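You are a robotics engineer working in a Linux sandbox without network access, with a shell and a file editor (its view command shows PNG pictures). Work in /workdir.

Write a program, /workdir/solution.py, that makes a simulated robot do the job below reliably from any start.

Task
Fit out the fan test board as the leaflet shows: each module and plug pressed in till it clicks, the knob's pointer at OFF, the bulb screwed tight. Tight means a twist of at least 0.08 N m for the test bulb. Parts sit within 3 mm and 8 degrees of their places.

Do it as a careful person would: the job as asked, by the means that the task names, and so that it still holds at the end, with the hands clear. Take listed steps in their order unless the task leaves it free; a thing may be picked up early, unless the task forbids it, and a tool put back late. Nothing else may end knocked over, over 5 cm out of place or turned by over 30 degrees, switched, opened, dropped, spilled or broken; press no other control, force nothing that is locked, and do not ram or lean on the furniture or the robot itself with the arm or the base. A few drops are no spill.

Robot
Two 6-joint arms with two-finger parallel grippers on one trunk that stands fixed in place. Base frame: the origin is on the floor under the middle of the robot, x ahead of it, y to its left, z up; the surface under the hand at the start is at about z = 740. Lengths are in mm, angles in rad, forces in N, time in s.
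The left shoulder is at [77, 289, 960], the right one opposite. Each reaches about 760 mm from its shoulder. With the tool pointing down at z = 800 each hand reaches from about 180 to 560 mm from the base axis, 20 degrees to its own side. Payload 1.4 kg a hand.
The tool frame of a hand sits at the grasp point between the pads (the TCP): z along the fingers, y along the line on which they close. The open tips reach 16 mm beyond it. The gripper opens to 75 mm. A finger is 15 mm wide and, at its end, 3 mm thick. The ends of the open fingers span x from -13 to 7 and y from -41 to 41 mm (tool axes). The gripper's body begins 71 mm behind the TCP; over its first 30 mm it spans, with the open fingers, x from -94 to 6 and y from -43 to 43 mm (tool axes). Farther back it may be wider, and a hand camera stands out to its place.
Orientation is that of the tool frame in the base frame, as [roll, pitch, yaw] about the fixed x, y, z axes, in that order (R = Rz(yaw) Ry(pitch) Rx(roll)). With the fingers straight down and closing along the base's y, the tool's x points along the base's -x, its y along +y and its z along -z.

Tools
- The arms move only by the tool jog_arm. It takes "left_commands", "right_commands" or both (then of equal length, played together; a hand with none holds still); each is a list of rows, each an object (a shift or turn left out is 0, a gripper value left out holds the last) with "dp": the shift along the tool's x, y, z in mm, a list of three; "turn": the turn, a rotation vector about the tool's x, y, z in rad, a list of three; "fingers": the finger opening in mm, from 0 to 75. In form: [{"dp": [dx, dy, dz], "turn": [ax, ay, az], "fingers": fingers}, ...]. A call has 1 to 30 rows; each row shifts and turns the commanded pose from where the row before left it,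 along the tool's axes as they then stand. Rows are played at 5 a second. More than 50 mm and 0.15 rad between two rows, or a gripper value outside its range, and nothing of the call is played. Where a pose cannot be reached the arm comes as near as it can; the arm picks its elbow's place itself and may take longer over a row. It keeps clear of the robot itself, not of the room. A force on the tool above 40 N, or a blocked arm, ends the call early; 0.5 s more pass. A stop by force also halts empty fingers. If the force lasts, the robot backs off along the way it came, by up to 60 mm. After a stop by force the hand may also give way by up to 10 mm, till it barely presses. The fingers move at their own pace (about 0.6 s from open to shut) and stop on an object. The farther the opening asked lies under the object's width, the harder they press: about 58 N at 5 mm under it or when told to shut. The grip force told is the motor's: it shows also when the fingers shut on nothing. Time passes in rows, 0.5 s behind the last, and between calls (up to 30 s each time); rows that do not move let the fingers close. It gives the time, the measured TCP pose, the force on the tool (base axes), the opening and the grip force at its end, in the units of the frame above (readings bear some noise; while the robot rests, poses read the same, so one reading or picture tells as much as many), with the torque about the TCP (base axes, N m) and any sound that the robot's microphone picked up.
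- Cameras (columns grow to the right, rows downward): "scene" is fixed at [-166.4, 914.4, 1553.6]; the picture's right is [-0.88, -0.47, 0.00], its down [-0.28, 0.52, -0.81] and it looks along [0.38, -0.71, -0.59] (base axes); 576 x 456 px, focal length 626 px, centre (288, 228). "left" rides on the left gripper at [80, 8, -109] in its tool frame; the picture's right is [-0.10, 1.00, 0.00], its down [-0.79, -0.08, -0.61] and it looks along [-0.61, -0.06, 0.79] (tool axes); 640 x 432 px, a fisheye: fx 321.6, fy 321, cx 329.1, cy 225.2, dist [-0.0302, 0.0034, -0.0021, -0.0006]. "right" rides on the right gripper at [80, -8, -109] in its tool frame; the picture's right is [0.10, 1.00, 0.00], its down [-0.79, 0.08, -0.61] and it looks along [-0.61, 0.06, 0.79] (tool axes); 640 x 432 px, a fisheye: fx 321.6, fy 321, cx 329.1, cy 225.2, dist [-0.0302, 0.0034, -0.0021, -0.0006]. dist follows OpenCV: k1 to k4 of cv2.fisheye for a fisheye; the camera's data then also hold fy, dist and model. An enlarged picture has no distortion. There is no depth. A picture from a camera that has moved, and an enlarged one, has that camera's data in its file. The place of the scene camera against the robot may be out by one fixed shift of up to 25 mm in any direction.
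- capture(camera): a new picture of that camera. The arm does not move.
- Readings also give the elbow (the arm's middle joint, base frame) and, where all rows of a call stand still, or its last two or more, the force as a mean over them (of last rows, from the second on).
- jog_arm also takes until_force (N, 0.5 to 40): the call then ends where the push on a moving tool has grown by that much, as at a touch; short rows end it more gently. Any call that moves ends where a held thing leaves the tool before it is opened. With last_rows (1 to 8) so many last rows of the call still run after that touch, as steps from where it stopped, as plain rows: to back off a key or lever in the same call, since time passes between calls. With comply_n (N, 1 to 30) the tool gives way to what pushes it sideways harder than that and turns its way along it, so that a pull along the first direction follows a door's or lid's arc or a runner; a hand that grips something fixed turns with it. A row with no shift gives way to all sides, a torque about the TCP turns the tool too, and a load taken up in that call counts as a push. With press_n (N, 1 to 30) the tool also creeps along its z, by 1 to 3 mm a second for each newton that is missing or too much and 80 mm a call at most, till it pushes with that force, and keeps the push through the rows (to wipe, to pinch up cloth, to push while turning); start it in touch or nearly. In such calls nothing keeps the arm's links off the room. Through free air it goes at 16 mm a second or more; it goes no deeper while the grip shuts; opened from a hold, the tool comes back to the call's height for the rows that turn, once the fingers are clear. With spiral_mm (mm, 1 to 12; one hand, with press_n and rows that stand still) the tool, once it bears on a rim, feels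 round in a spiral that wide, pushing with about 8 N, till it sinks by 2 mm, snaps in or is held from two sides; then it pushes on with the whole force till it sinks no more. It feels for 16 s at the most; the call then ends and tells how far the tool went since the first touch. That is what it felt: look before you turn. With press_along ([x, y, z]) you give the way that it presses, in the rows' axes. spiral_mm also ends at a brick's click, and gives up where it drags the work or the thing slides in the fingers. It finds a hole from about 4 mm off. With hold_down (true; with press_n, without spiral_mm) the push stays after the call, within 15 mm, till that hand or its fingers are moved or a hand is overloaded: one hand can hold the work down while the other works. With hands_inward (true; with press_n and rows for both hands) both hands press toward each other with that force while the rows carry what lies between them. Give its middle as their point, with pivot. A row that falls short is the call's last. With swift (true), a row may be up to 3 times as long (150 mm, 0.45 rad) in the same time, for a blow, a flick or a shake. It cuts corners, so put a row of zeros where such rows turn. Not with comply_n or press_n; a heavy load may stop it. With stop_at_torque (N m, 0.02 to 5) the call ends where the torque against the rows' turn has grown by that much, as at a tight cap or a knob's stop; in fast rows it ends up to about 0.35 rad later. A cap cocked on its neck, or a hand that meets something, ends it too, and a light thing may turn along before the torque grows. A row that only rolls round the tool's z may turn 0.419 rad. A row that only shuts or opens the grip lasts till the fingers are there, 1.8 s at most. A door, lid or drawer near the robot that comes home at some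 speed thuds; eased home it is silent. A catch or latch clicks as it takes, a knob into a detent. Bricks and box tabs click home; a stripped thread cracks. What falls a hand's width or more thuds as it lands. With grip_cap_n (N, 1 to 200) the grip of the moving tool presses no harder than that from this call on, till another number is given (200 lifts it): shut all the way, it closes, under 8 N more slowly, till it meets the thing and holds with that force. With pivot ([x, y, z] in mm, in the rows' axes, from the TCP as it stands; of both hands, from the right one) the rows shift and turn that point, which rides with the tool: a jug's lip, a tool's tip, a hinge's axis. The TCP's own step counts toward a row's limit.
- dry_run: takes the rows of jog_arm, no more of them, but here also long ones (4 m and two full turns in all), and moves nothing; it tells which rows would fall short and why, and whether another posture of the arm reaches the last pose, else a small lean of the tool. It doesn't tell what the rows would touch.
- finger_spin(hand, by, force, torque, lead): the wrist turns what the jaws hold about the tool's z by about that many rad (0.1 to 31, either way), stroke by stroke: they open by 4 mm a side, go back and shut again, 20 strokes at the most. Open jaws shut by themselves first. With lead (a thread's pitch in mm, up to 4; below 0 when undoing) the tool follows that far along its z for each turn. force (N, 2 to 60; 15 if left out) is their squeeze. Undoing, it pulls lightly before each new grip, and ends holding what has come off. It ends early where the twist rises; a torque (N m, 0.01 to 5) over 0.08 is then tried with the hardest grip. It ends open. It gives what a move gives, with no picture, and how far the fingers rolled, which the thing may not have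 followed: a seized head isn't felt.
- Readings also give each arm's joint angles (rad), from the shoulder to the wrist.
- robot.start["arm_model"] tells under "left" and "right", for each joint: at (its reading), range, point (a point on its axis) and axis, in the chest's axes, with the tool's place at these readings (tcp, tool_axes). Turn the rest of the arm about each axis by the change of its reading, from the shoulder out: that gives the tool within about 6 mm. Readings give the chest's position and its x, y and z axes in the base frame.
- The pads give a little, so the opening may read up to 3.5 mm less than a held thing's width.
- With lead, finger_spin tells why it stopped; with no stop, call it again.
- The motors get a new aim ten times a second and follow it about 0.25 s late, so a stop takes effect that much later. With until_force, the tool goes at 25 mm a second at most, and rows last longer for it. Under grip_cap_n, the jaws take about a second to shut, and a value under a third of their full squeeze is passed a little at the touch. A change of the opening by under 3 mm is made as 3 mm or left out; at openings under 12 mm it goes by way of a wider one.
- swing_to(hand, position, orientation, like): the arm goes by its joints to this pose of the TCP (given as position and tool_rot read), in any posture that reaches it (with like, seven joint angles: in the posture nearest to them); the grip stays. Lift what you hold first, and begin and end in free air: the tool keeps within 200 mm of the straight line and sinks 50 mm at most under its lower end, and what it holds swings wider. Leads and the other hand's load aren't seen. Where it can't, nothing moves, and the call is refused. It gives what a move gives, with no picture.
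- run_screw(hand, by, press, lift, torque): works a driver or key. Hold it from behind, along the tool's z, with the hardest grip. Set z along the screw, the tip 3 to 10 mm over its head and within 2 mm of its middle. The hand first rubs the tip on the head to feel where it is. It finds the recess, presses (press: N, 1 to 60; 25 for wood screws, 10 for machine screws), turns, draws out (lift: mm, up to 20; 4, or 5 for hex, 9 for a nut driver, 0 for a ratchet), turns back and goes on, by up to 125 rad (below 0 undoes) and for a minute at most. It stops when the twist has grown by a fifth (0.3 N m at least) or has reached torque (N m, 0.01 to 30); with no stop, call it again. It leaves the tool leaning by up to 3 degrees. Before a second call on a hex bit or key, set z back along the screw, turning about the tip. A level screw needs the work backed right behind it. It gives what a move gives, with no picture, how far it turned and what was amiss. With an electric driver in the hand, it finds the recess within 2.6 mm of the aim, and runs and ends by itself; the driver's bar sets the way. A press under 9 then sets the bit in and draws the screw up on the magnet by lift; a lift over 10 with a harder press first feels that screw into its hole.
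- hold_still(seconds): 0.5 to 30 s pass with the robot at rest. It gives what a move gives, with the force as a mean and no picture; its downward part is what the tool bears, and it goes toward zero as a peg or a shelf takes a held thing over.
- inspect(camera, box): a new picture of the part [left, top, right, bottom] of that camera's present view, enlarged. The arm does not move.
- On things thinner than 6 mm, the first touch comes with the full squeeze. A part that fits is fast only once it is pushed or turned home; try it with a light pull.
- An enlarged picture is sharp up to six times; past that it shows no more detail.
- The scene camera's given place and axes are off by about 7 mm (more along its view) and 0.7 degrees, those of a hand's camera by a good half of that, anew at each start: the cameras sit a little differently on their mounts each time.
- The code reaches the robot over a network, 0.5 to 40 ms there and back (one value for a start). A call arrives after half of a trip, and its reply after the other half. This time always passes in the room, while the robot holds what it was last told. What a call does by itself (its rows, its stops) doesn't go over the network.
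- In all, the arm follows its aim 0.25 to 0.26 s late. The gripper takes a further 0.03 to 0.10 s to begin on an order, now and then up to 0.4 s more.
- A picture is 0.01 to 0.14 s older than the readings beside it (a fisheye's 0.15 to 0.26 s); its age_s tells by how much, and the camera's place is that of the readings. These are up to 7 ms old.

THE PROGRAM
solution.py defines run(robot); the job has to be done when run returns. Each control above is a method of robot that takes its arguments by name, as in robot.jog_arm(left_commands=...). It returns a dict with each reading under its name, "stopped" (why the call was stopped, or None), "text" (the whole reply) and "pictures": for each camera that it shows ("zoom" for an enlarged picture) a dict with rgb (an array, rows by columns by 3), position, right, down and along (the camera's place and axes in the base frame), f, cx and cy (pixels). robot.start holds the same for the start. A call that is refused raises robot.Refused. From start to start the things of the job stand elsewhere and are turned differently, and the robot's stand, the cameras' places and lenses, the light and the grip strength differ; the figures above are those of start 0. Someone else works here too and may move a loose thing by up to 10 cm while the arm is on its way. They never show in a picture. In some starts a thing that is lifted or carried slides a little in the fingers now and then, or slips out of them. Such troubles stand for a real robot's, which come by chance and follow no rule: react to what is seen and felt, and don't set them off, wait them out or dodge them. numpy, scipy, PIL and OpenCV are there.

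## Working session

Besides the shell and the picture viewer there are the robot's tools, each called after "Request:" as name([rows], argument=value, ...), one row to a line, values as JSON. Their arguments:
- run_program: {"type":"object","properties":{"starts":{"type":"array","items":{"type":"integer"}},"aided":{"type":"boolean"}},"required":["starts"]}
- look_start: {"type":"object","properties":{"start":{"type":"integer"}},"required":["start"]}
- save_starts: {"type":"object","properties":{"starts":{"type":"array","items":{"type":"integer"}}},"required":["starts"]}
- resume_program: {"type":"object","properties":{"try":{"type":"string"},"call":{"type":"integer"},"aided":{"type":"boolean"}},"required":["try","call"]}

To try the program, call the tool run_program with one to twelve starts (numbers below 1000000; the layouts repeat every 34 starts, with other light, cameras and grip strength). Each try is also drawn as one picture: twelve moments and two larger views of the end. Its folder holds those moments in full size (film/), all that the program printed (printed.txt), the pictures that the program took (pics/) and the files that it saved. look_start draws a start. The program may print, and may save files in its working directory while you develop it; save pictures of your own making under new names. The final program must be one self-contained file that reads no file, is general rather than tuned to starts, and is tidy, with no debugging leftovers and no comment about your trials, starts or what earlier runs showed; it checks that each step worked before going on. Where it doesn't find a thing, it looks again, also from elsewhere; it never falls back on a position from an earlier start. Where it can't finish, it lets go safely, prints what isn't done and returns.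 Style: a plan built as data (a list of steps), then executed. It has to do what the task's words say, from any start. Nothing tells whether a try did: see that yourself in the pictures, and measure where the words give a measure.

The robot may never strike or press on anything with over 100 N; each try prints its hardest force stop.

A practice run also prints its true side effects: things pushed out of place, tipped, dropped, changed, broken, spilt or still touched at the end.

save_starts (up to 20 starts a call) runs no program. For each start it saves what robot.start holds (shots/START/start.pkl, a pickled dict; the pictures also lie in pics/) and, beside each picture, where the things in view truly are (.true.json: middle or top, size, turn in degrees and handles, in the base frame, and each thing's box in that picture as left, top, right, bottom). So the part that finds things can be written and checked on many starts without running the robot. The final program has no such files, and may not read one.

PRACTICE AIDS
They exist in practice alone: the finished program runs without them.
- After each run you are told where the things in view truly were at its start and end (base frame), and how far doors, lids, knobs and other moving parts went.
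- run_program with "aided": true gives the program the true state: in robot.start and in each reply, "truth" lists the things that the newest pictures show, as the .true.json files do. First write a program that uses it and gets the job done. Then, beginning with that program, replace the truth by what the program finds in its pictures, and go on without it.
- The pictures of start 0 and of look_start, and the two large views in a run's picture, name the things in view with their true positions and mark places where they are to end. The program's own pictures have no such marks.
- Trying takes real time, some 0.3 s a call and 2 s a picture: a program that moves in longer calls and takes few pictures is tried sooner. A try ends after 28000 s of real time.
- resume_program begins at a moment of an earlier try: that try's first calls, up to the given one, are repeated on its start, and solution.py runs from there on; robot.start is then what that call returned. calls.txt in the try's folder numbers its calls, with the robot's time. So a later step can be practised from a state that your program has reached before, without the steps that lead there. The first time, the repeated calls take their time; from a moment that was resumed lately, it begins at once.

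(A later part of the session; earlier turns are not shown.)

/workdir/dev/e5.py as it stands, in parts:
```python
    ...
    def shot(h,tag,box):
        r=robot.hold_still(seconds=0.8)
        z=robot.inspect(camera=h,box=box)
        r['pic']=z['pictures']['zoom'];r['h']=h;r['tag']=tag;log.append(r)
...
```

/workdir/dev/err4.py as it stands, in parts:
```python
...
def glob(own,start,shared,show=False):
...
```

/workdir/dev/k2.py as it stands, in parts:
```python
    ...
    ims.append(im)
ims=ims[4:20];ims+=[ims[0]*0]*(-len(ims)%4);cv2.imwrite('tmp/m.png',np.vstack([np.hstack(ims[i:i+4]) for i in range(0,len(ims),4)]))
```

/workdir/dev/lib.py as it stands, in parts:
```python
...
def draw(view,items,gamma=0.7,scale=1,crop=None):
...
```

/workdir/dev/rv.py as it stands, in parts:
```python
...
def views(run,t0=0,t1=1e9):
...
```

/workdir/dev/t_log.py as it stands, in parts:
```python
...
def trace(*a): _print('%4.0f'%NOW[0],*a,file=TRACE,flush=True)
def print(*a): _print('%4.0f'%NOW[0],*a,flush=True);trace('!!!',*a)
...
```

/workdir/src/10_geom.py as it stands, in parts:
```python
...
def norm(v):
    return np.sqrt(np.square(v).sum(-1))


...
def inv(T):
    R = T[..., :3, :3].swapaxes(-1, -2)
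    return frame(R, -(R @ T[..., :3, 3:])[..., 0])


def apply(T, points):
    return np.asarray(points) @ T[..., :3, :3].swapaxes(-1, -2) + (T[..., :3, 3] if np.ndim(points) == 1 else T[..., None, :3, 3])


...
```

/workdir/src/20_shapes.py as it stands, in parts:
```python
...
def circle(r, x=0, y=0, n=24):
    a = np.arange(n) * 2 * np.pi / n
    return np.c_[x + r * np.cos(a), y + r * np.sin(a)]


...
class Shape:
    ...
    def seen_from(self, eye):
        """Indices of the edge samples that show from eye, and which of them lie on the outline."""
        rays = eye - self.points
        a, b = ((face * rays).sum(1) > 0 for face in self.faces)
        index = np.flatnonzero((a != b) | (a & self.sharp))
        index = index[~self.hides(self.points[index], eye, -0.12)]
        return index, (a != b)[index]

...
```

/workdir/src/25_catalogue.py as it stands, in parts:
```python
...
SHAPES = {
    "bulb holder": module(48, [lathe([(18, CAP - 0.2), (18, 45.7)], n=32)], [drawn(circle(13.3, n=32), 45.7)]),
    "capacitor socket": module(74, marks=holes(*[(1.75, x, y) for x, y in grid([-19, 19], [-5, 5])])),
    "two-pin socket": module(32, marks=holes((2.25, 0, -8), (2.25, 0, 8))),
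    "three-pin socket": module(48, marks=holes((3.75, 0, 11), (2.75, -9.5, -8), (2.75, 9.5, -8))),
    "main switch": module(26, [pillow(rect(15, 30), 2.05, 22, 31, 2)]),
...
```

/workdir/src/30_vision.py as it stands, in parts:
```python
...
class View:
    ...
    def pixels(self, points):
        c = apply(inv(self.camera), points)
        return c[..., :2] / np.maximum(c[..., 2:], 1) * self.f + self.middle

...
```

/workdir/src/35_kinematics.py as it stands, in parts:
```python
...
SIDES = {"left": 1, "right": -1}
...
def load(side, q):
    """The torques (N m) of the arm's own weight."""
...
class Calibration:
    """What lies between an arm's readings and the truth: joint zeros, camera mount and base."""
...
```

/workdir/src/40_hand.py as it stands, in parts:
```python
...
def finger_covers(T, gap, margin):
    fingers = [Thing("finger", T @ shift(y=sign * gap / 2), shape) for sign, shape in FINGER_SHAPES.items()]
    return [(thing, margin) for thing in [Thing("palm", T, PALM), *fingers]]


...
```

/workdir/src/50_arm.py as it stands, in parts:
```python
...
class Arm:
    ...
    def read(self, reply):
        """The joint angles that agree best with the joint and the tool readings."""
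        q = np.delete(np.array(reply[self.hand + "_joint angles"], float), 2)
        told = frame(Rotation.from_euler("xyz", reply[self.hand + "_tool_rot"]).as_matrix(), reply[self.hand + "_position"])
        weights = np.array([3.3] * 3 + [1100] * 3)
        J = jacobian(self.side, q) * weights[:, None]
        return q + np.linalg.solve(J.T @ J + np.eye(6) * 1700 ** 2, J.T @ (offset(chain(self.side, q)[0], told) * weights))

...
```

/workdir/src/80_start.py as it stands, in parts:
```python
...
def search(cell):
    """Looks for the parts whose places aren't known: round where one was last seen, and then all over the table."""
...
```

```bash
cd /workdir && cat > dev/k4.py <<'EOF'
"""RUN kind t..: crops with fitted overlay of the nearest such part (pose as believed after the shot)"""
from dev.rv import *
run,kind=sys.argv[1:3];ims=[]
for t in sys.argv[3:]:
    L,V=views(run,float(t)-.6,float(t)+.6);S=L['shots']
    for v in V:
        n=next(i for i,s in enumerate(S) if s is v.shot)
        cand=[p for s in S[n+1:n+2]+S[n:n+1] for kd,p in s['parts'] if kd==kind]
        if not cand: cand=[p for s in S[n+1:n+12] for kd,p in s['parts'] if kd==kind]
        sh=SHAPES[kind];pose=min(cand,key=lambda p:norm(v.pixels(apply(p,sh.centre))-v.size/2))
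        c=v.pixels(apply(pose,sh.centre));r=1.2*sh.radius*v.f/norm(apply(pose,sh.centre)-v.eye)
        M=np.array([[190/r,0,190-c[0]*190/r],[0,190/r,190-c[1]*190/r]]);im=cv2.warpAffine(v.rgb[...,::-1],M,(380,380),flags=cv2.INTER_CUBIC)
        if os.environ.get('O'):
            idx,_=sh.seen_from(apply(inv(pose),v.eye));uv=v.pixels(apply(pose,sh.points[idx]))@M[:,:2].T+M[:,2]
            for u in uv: cv2.circle(im,(int(u[0]),int(u[1])),1,(0,0,255),-1)
        cv2.putText(im,'%d %s'%(v.shot['time'],v.shot['hand'][0]),(3,14),0,.5,(0,0,255),1);ims.append(im)
ims+=[ims[0]*0]*(-len(ims)%4);cv2.imwrite('tmp/m.png',np.vstack([np.hstack(ims[i:i+4]) for i in range(0,len(ims),4)]))
EOF
O=1 python3 -m dev.k4 035_start22 capacitor 1339 1346 1359 1399 1751 1762 1771 1801 1811 1789; awk '/===== capacitor$/,/===== neon/' runs/035_start22/trace.txt | grep -v "reg \|settled\|at grip\|vantage" | cut -c1-150 | awk '$1>1810' | head -20
```

```text
1811 locate 0.66 shown 1.00 [  6.5  -4.6  -1.6 -41.6  73.3   0.7]
1811 capacitor right cost 2.7 37@-62h w24 
1821   again 0.35: 0.59 0.60
1821   again 0.35: 0.62 0.63
1821 locate 0.64 shown 1.00 [-7.5  5.  -1.  -0.  -0.1 -0.1]
1830 held 0.71 shown 0.76 [ 0.1 -1.1  1.3 -1.7 -2.3 -3.6] 
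1830 carry ['enter 1.2']
1842 held 0.65 shown 0.79 [ 0.2  0.1  0.1  0.4  3.  -0.6] 
1842 seen [-0.4  0.  16.4 -2.5  2.  -0.1]
1851 held 0.63 shown 0.82 [ 0.1 -0.1 -0.1  0.1  0.4 -0.7] 
1851 seen [ 0.1 -0.7 -0.7 -0.4 -0.2  0.2]
1856 leaned [-0.5  0.5 -0.1 -0.6 -0.2  0.4]
1858 leaned [-0.6 -2.1 -4.3 -0.9  0.2  0.2]
1863 F 13 [-1.2 -0.2  6.4 -0.5  0.   0.1] -1 
1866 F 20 [-0.7  0.   2.1 -0.5  0.1  0.1] 0 
1875 ===== neon tester
```

View /workdir/tmp/m.png

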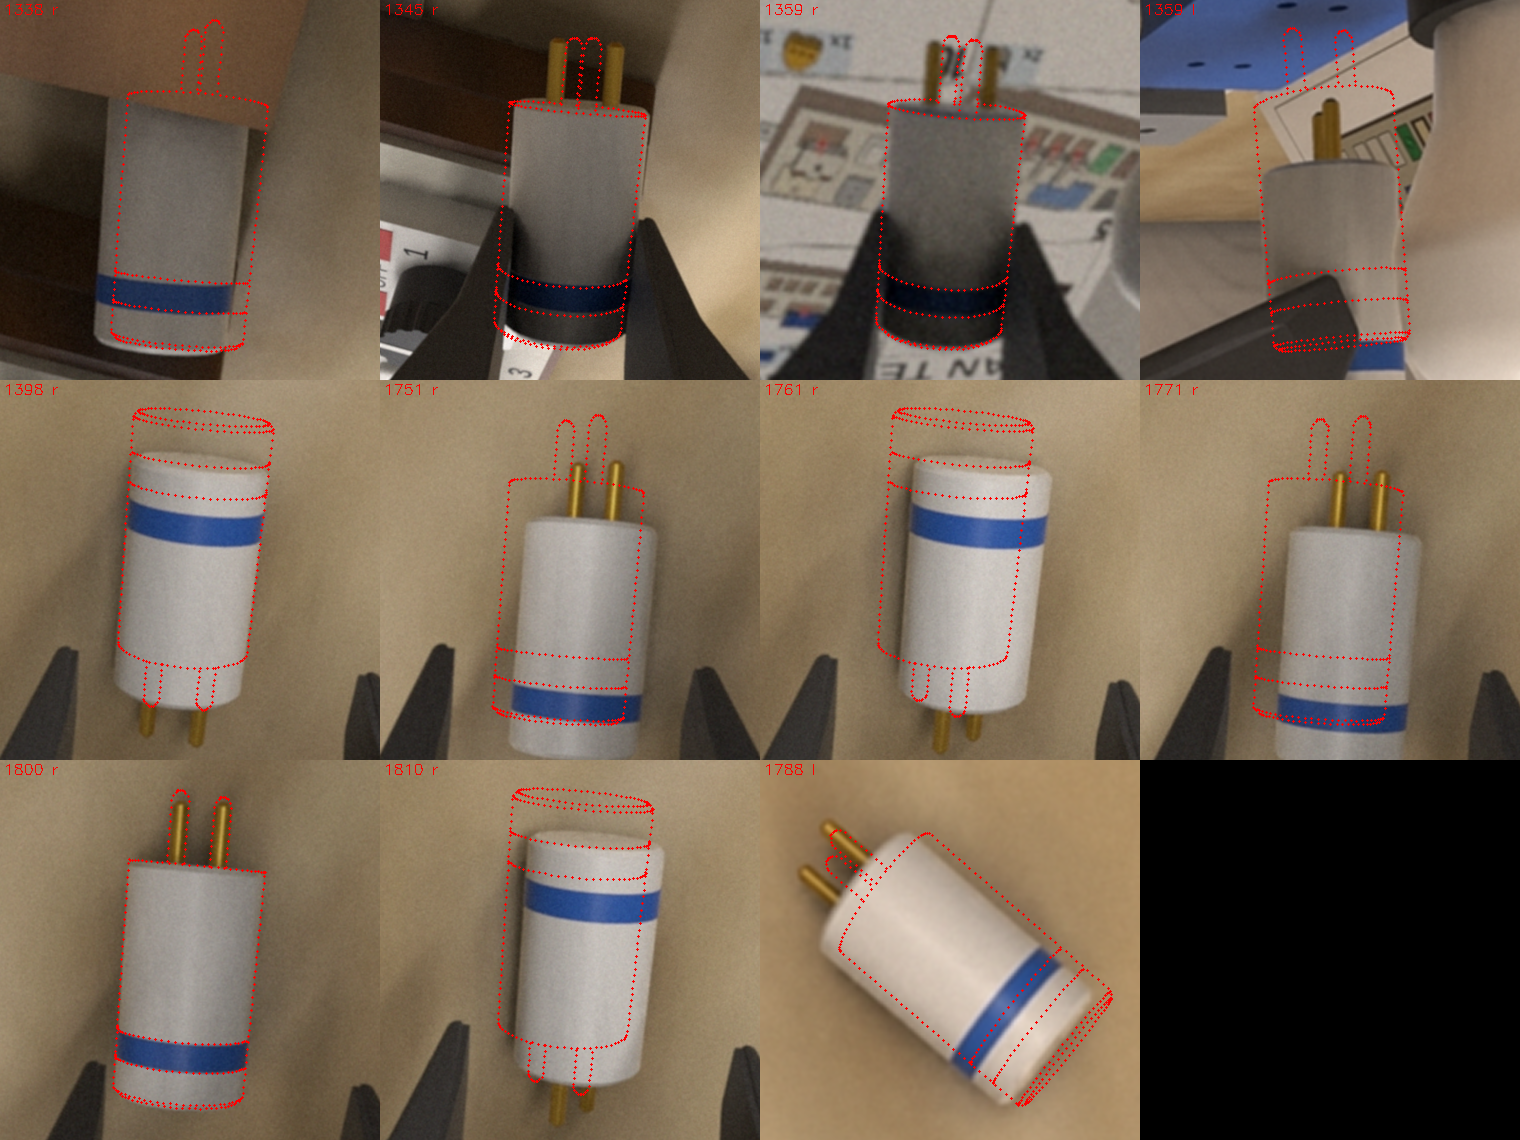

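```bash
cd /workdir && sed -n 66,121p src/35_kinematics.py; python3 - <<'EOF'
import glob,re,pickle,numpy as np
np.set_printoptions(precision=1,suppress=True,linewidth=200)
for f in sorted(glob.glob('runs/035_*/trace.txt')):
    L=open(f).read().split('\n');X={'left':[],'right':[]};hand=None
    for l in L:
        m=re.search(r' (left|right) cost',l)
        if m: hand=m.group(1)
        if 'locate' in l and '[' in l: X[hand].append(np.array(l.split('[')[1].split(']')[0].split(),float)[:3])
    print(f.split('/')[1][4:],[l[5:70] for l in L if 'rms' in l][0],'| locate L %.1f R %.1f'%tuple(np.median(np.linalg.norm(X[h],axis=1)) for h in X))
    E=pickle.load(open(f[:-9]+'found.pkl','rb'))[3]
    for h in E: e=E[h];print('    ',h[0],np.degrees(e[:6]),e[6:9],np.degrees(e[9:12]),e[12:15],np.degrees(e[15:]))
EOF
```

```text
def pointing(position, yaw=0.0, tilt=0.0):
    """A tool pose with the fingers closing level, leaning by tilt from straight down towards yaw."""
    return frame(rz(yaw) @ ry(-tilt) @ DOWN, position)


class Calibration:
    """What lies between an arm's readings and the truth: joint zeros, camera mount and base."""

    SPREAD = np.r_[np.radians([1.5, 1, 1, 3, 1.5, 1.5]), 1.5, 1.5, 5, np.radians([0.3] * 3), 3, 3, 5, np.radians([0.4, 0.5])]

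    def __init__(self, side, errors=np.zeros(17)):
        self.side, self.errors = side, errors
        right, along = unit(np.array([-0.0979 * side, 0.9952, 0])), unit(np.array([-0.6095, -0.06 * side, 0.7905]))
        down = unit(np.cross(along, right))
        self.mount = frame(np.c_[np.cross(down, along), down, along], [80, 8 * side, -109.3]) @ twist(errors[6:12])
        shoulder = shift(60, 300 * side, 960)
        self.base = shoulder @ twist(np.r_[errors[12:16], errors[16] + math.radians(-1.2), 0]) @ inv(shoulder)

    def tool(self, q):
        return self.base @ chain(self.side, q + self.errors[:6] + sag(self.side, q))[0]

    def joints(self, T):
        """The joint readings at which the tool truly has the pose T; NaN out of reach."""
        q = angles(self.side, inv(self.base) @ T) - self.errors[:6]
        q = q - sag(self.side, q)
        return np.where(((q > JOINT_LOW) & (q < JOINT_HIGH)).all(-1, keepdims=True), q, np.nan)


Sighting = namedtuple("Sighting", "hand q seen information")


def calibrate(sightings, board):
    """Fits both arms' errors and the level board's pose to sightings of the board."""
    def misfit(hand, errors, moved):
        model = Calibration(SIDES[hand], errors)
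        q, seen = (np.array([s[k] for s in sightings if s.hand == hand]) for k in (1, 2))
        return twist_of(inv(model.tool(q) @ model.mount @ seen) @ board @ frame(rz(moved[3]), moved[:3]))

    x, step, slop = np.zeros(38), 1e-5, np.radians([0.08, 0.04, 0.04, 0.04, 0.05, 0.05])
    spread = np.r_[Calibration.SPREAD, Calibration.SPREAD, 100, 100, 1e-3, 1]
    for _ in range(5):
        normal, push = np.diag(1 / spread ** 2), -x / spread ** 2
        for k, hand in enumerate(SIDES):
            index = np.r_[np.arange(17) + 17 * k, 34:38]
            r = np.stack([misfit(hand, y[:17], y[17:]) for y in x[index] + np.vstack([np.zeros(21), np.eye(21) * step])], -1)
            for s, off, J in zip([s for s in sightings if s.hand == hand], r[..., 0], (r[..., 1:] - r[..., :1]) / step):
                loose = J[:, :6] @ np.c_[np.diag(slop), np.radians([0, -1, 2, -1, 0, 0]) * (0.72 / s.q[2]) ** 4]
                W = np.linalg.inv(np.linalg.inv(s.information) + loose @ loose.T)
                W = W / (1 + off @ W @ off / 12)
                normal[np.ix_(index, index)] += J.T @ W @ J
                push[index] -= J.T @ W @ off
        x = x + np.linalg.solve(normal, push)
    models = {hand: Calibration(side, x[17 * k:17 * k + 17]) for k, (hand, side) in enumerate(SIDES.items())}
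    return models, board @ frame(rz(x[37]), x[34:37])


start20 17 rms [0.6 1.1 0.9 0.2 0.1 0.1] [517.1  40.9] -88.5 | locate L 0.8 R 1.4
     l [-1.1  0.6  0.6  3.9  1.   2.4] [0.7 1.1 5.4] [-0.3  0.1 -0.1] [ 0.9  2.6 -4.3] [ 0.2 -0.5]
     r [ 1.1  0.3  0.6 -0.9 -1.5  3.2] [-2.8 -2.1 -7.7] [ 0.  -0.3  0.2] [-0.9 -2.6 -3.4] [-0.1 -0.4]
start21 18 rms [0.6 0.6 0.3 0.1 0.1 0.1] [437.5 -72.4] -90.1 | locate L 1.7 R 1.2
     l [-0.   0.1  0.5 -3.4 -0.3  0.9] [-0.1  0.8 -2.6] [ 0.1 -0.4 -0.4] [-0.   0.4  0.9] [0.1 0.2]
     r [-0.1 -0.   0.4 -3.   0.1  0.9] [ 0.5  1.  -4. ] [0.1 0.1 0. ] [ 0.  -0.3  0.2] [-0.1  0.3]
start22 18 rms [0.4 0.4 0.3 0.1 0.1 0.1] [581.8  82.6] -89.2 | locate L 1.3 R 4.6
     l [-0.9  0.4  0.2 -0.5 -1.3  3.3] [-0.7  0.7  4.1] [-0.2  0.3  0.1] [ 0.9  2.5 -3.1] [ 0.3 -0.2]
     r [ 1.4  0.  -0.2 -2.8  1.7  0. ] [-1.4 -1.8 -2.6] [ 0.5 -0.   0.1] [-0.9 -2.5 -6.8] [-0.2  0.1]
start23 16 rms [0.4 0.6 0.3 0.1 0.1 0. ] [517.6 -17.6] -89.3 | locate L 1.5 R 1.6
     l [-0.6  0.1  0.3  2.9  0.  -0.7] [-1.9 -1.5  6.8] [0.2 0.  0.3] [ 0.5 -1.1 -3.8] [0.3 0.1]
     r [ 0.5 -0.4  0.1  0.9 -0.6 -4.7] [-0.4 -0.5 -5. ] [-0.1  0.1 -0.1] [-0.4  1.1 -4.6] [-0.1  0.4]
start24 18 rms [0.4 0.6 0.3 0.1 0.1 0.1] [470.6 -66.3] -89.3 | locate L 1.7 R 1.3
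     l [-0.5  0.1  0.2  2.2  0.1 -1.2] [ 2.4 -0.8 -0.7] [-0.  -0.1 -0.3] [ 0.1  0.6 -4.1] [0.1 0.2]
     r [-0.2  0.1  0.1  0.4 -3.4 -2.5] [ 2.4 -1.7  0.2] [ 0.2  0.1 -0.3] [-0.1 -0.6 -3.2] [-0.4  0.3]
start25 18 rms [0.4 0.3 0.3 0.1 0.1 0. ] [532.   74.4] -90.6 | locate L 1.1 R 1.2
     l [ 0.  -0.2  0.  -1.9 -2.2 -4. ] [3.4 2.  6. ] [-0.2  0.  -0.1] [-0.4  1.  -2.2] [0.2 0.4]
     r [-1.   0.2 -0.3 -0.  -1.7  0.8] [ 3.8  0.4 -1.6] [ 0.1  0.2 -0.3] [ 0.4 -1.  -3.5] [-0.2  0.1]Traceback (most recent call last):
  File "<stdin>", line 8, in <module>
KeyError: None
```

```bash
cd /workdir && sed -n 1,45p src/40_hand.py; cat > dev/f1.py <<'EOF'
from dev.rv import *
ims=[]
for run,t0,t1 in (('035_start22',1751,1751.9),('035_start22',1424,1425),('035_start20',1137,1139),('035_start20',1145,1146)):
    L,V=views(run,t0-.5,t1);v=V[0];m=v.shot
    T=v.camera@inv(Calibration(SIDES[m['hand']],L['errors'][m['hand']]).mount)
    cov=finger_covers(T,m['gap'],0);v.hand=[]
    im=draw(v,[(t.shape,t.pose) for t,_ in cov]);print(im.shape,m['gap']);ims.append(cv2.resize(im,(760,int(760*im.shape[0]/im.shape[1]))))
h=max(i.shape[0] for i in ims);ims=[np.pad(i,((0,h-i.shape[0]),(0,0),(0,0))) for i in ims]
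cv2.imwrite('tmp/m.png',np.vstack([np.hstack(ims[:2]),np.hstack(ims[2:])]))
EOF
python3 -m dev.f1
```

```text
# ---------------------------------------------------------------- the hand's shape

FINGER = np.array([(16, -6.5, 2.8), (5, -17, 4.6), (-5, -26, 6.8), (-21, -41, 12), (-33, -53, 17), (-48, -93, 23), (-60, -93, 23)])


def finger_shape(sign):
    """A finger with its pad in the plane y = 0; FINGER lists z, its back edge's x and its thickness."""
    rings = [at(rect(6.5 - back, thick, (6.5 + back) / 2, sign * thick / 2), z) for z, back, thick in FINGER[::-1]]
    return Shape([rings[k:k + 2] for k in range(len(rings) - 1)], spacing=20)


def finger_points():
    points = []
    for z in (16, 12, 8, 3, -3, -10, -18, -27, -37, -48, -60):
        back, thick = (np.interp(-z, -FINGER[:, 0], FINGER[:, k]) for k in (1, 2))
        points.append(grid(np.linspace(back, 6.5, 3 + int((6.5 - back) / 18)), [0, thick], [z]))
    return np.vstack(points)


FINGER_SHAPES = {sign: finger_shape(sign) for sign in (-1, 1)}
FINGER_POINTS = finger_points()
PALM = Shape([prism(rect(101, 110, -44, 0), -90, -52), lathe([(31, -200), (31, -88)], -44, 0, 8)], spacing=1e4)
CAMERA = Shape([prism(rect(112, 40, 44, 0), -131, -106)], spacing=1e4)
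HAND_BALLS = np.array([*np.c_[grid([-82, -56, -30, -4], [-32, 0, 32], [-76]), np.full(12, 15)], (-80, 0, -98, 20),
                       *[(-44, 0, z, 31) for z in (-105, -135, -166)],
                       *[(x, 8, -119, 7) for x in range(-5, 80, 12)], (87, 8, -118, 14.5)], float)
LINK_RADII = np.array([42, 42, 42, 42, 45, 45, 45, 48, 55, 48])


def hand_balls(T, gap, side):
    """Centres and radii of balls that cover the fingers and the hand with its camera."""
    across = np.multiply.outer(gap, [[0, 0.5, 0]])
    fingers = np.concatenate([FINGER_POINTS + across, FINGER_POINTS * [1, -1, 1] - across], -2)
    centres = np.concatenate([apply(T, fingers), apply(T, HAND_BALLS[:, :3] * [1, side, 1])], -2)
    return centres, np.r_[np.zeros(2 * len(FINGER_POINTS)), HAND_BALLS[:, 3]]


def arm_balls(model, q, gap):
    """The same for the hand and the whole arm."""
    T, points, axes = chain(model.side, q + model.errors[:6] + sag(model.side, q))
    hand, radii = hand_balls(T, gap, model.side)
    shoulder, elbow, wrist, neck = (points[..., k, :] for k in (1, 2, 3, 4))
    links = [neck + model.side * s * axes[..., 4, :] for s in (45, 72)] + [(neck + wrist) / 2]
    links += [wrist + s / 5 * (elbow - wrist) for s in range(6)] + [elbow + 0.3 * (shoulder - elbow)]
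    return apply(model.base, np.concatenate([hand, np.stack(links, -2)], -2)), np.r_[radii, LINK_RADII]
(640, 640, 3) 33.4
(640, 640, 3) 22.4
(640, 640, 3) 38.0
(640, 640, 3) 22.9
```

View /workdir/tmp/m.png

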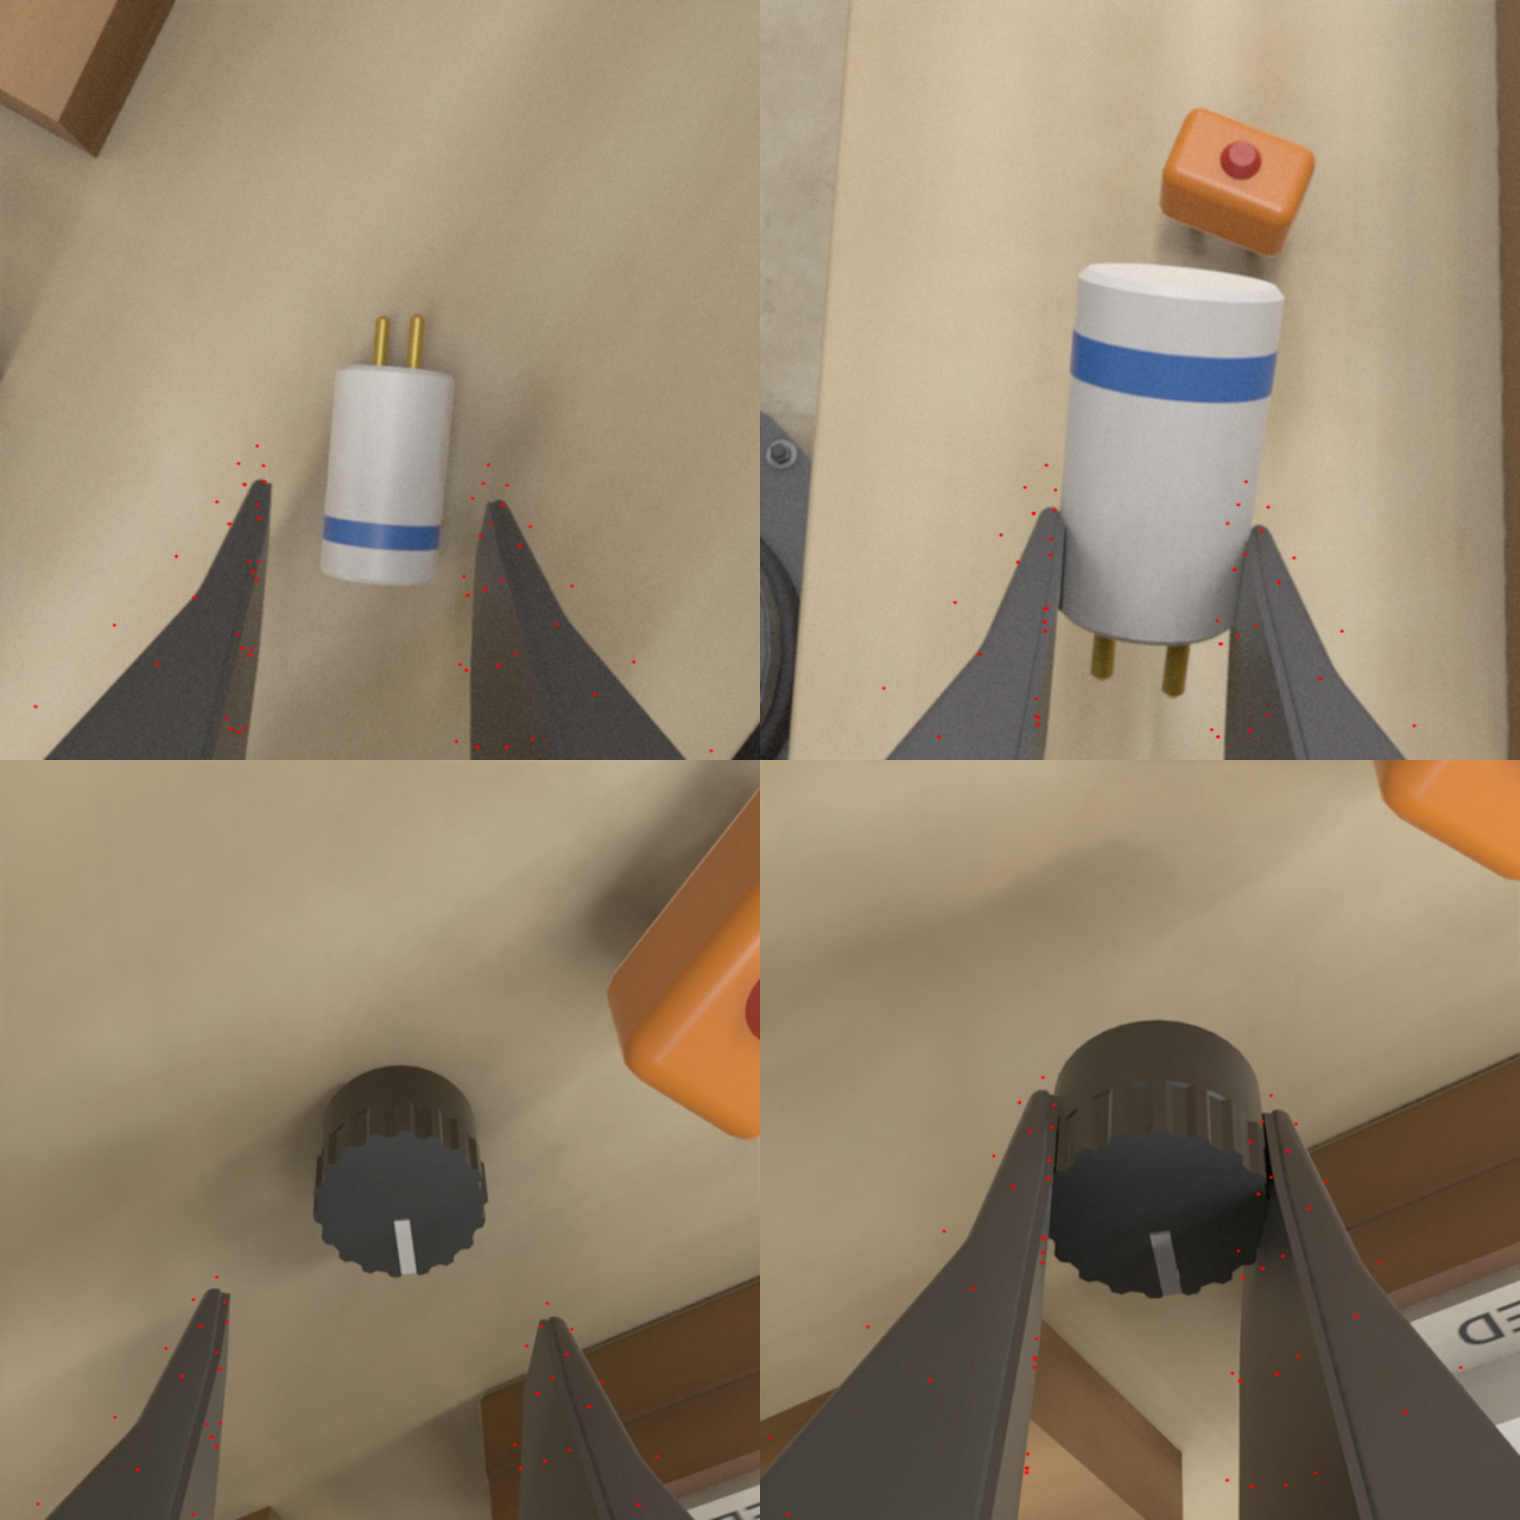

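```bash
cd /workdir && ls && wc -l src/*.py && cat build.sh && ls snap | tail -8 && ls runs | tail -20
```

```text
__pycache__
build.sh
dev
kin0.py
mont.py
pics
runs
shots
snap
snap.sh
solution.py
src
start0
t.sh
tab.py
tmp
    15 src/00_head.py
    13 src/05_plan.py
    94 src/10_geom.py
   130 src/20_shapes.py
   114 src/25_catalogue.py
   125 src/30_vision.py
   121 src/35_kinematics.py
    64 src/40_hand.py
    54 src/45_room.py
   246 src/47_find.py
   231 src/50_arm.py
    43 src/55_grasp.py
    87 src/60_cell.py
   163 src/62_fetch.py
   183 src/65_plan.py
   153 src/70_sight.py
   184 src/75_hands.py
   187 src/77_fit.py
   117 src/80_start.py
   150 src/90_main.py
  2474 total
#!/bin/sh
cd /workdir; cat src/[0-9]*.py "$@" > solution.py; python3 -m py_compile solution.py
24_0217_before_prospects
24_0221_before_prospects2
24_0237_first_full
24_0357_before_round
24_0441_before_tumble
24_0519_before_press2
24_0629_before_032
24_0859_before_035
035_start26
035_start27
035_start28
035_start29
036_start12
036_start18
036_start19
036_start2
036_start21
036_start23
036_start24
036_start25
036_start5
036_start7
037_start12
037_start18
037_start19
037_start21
037_start24
037_start5
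```

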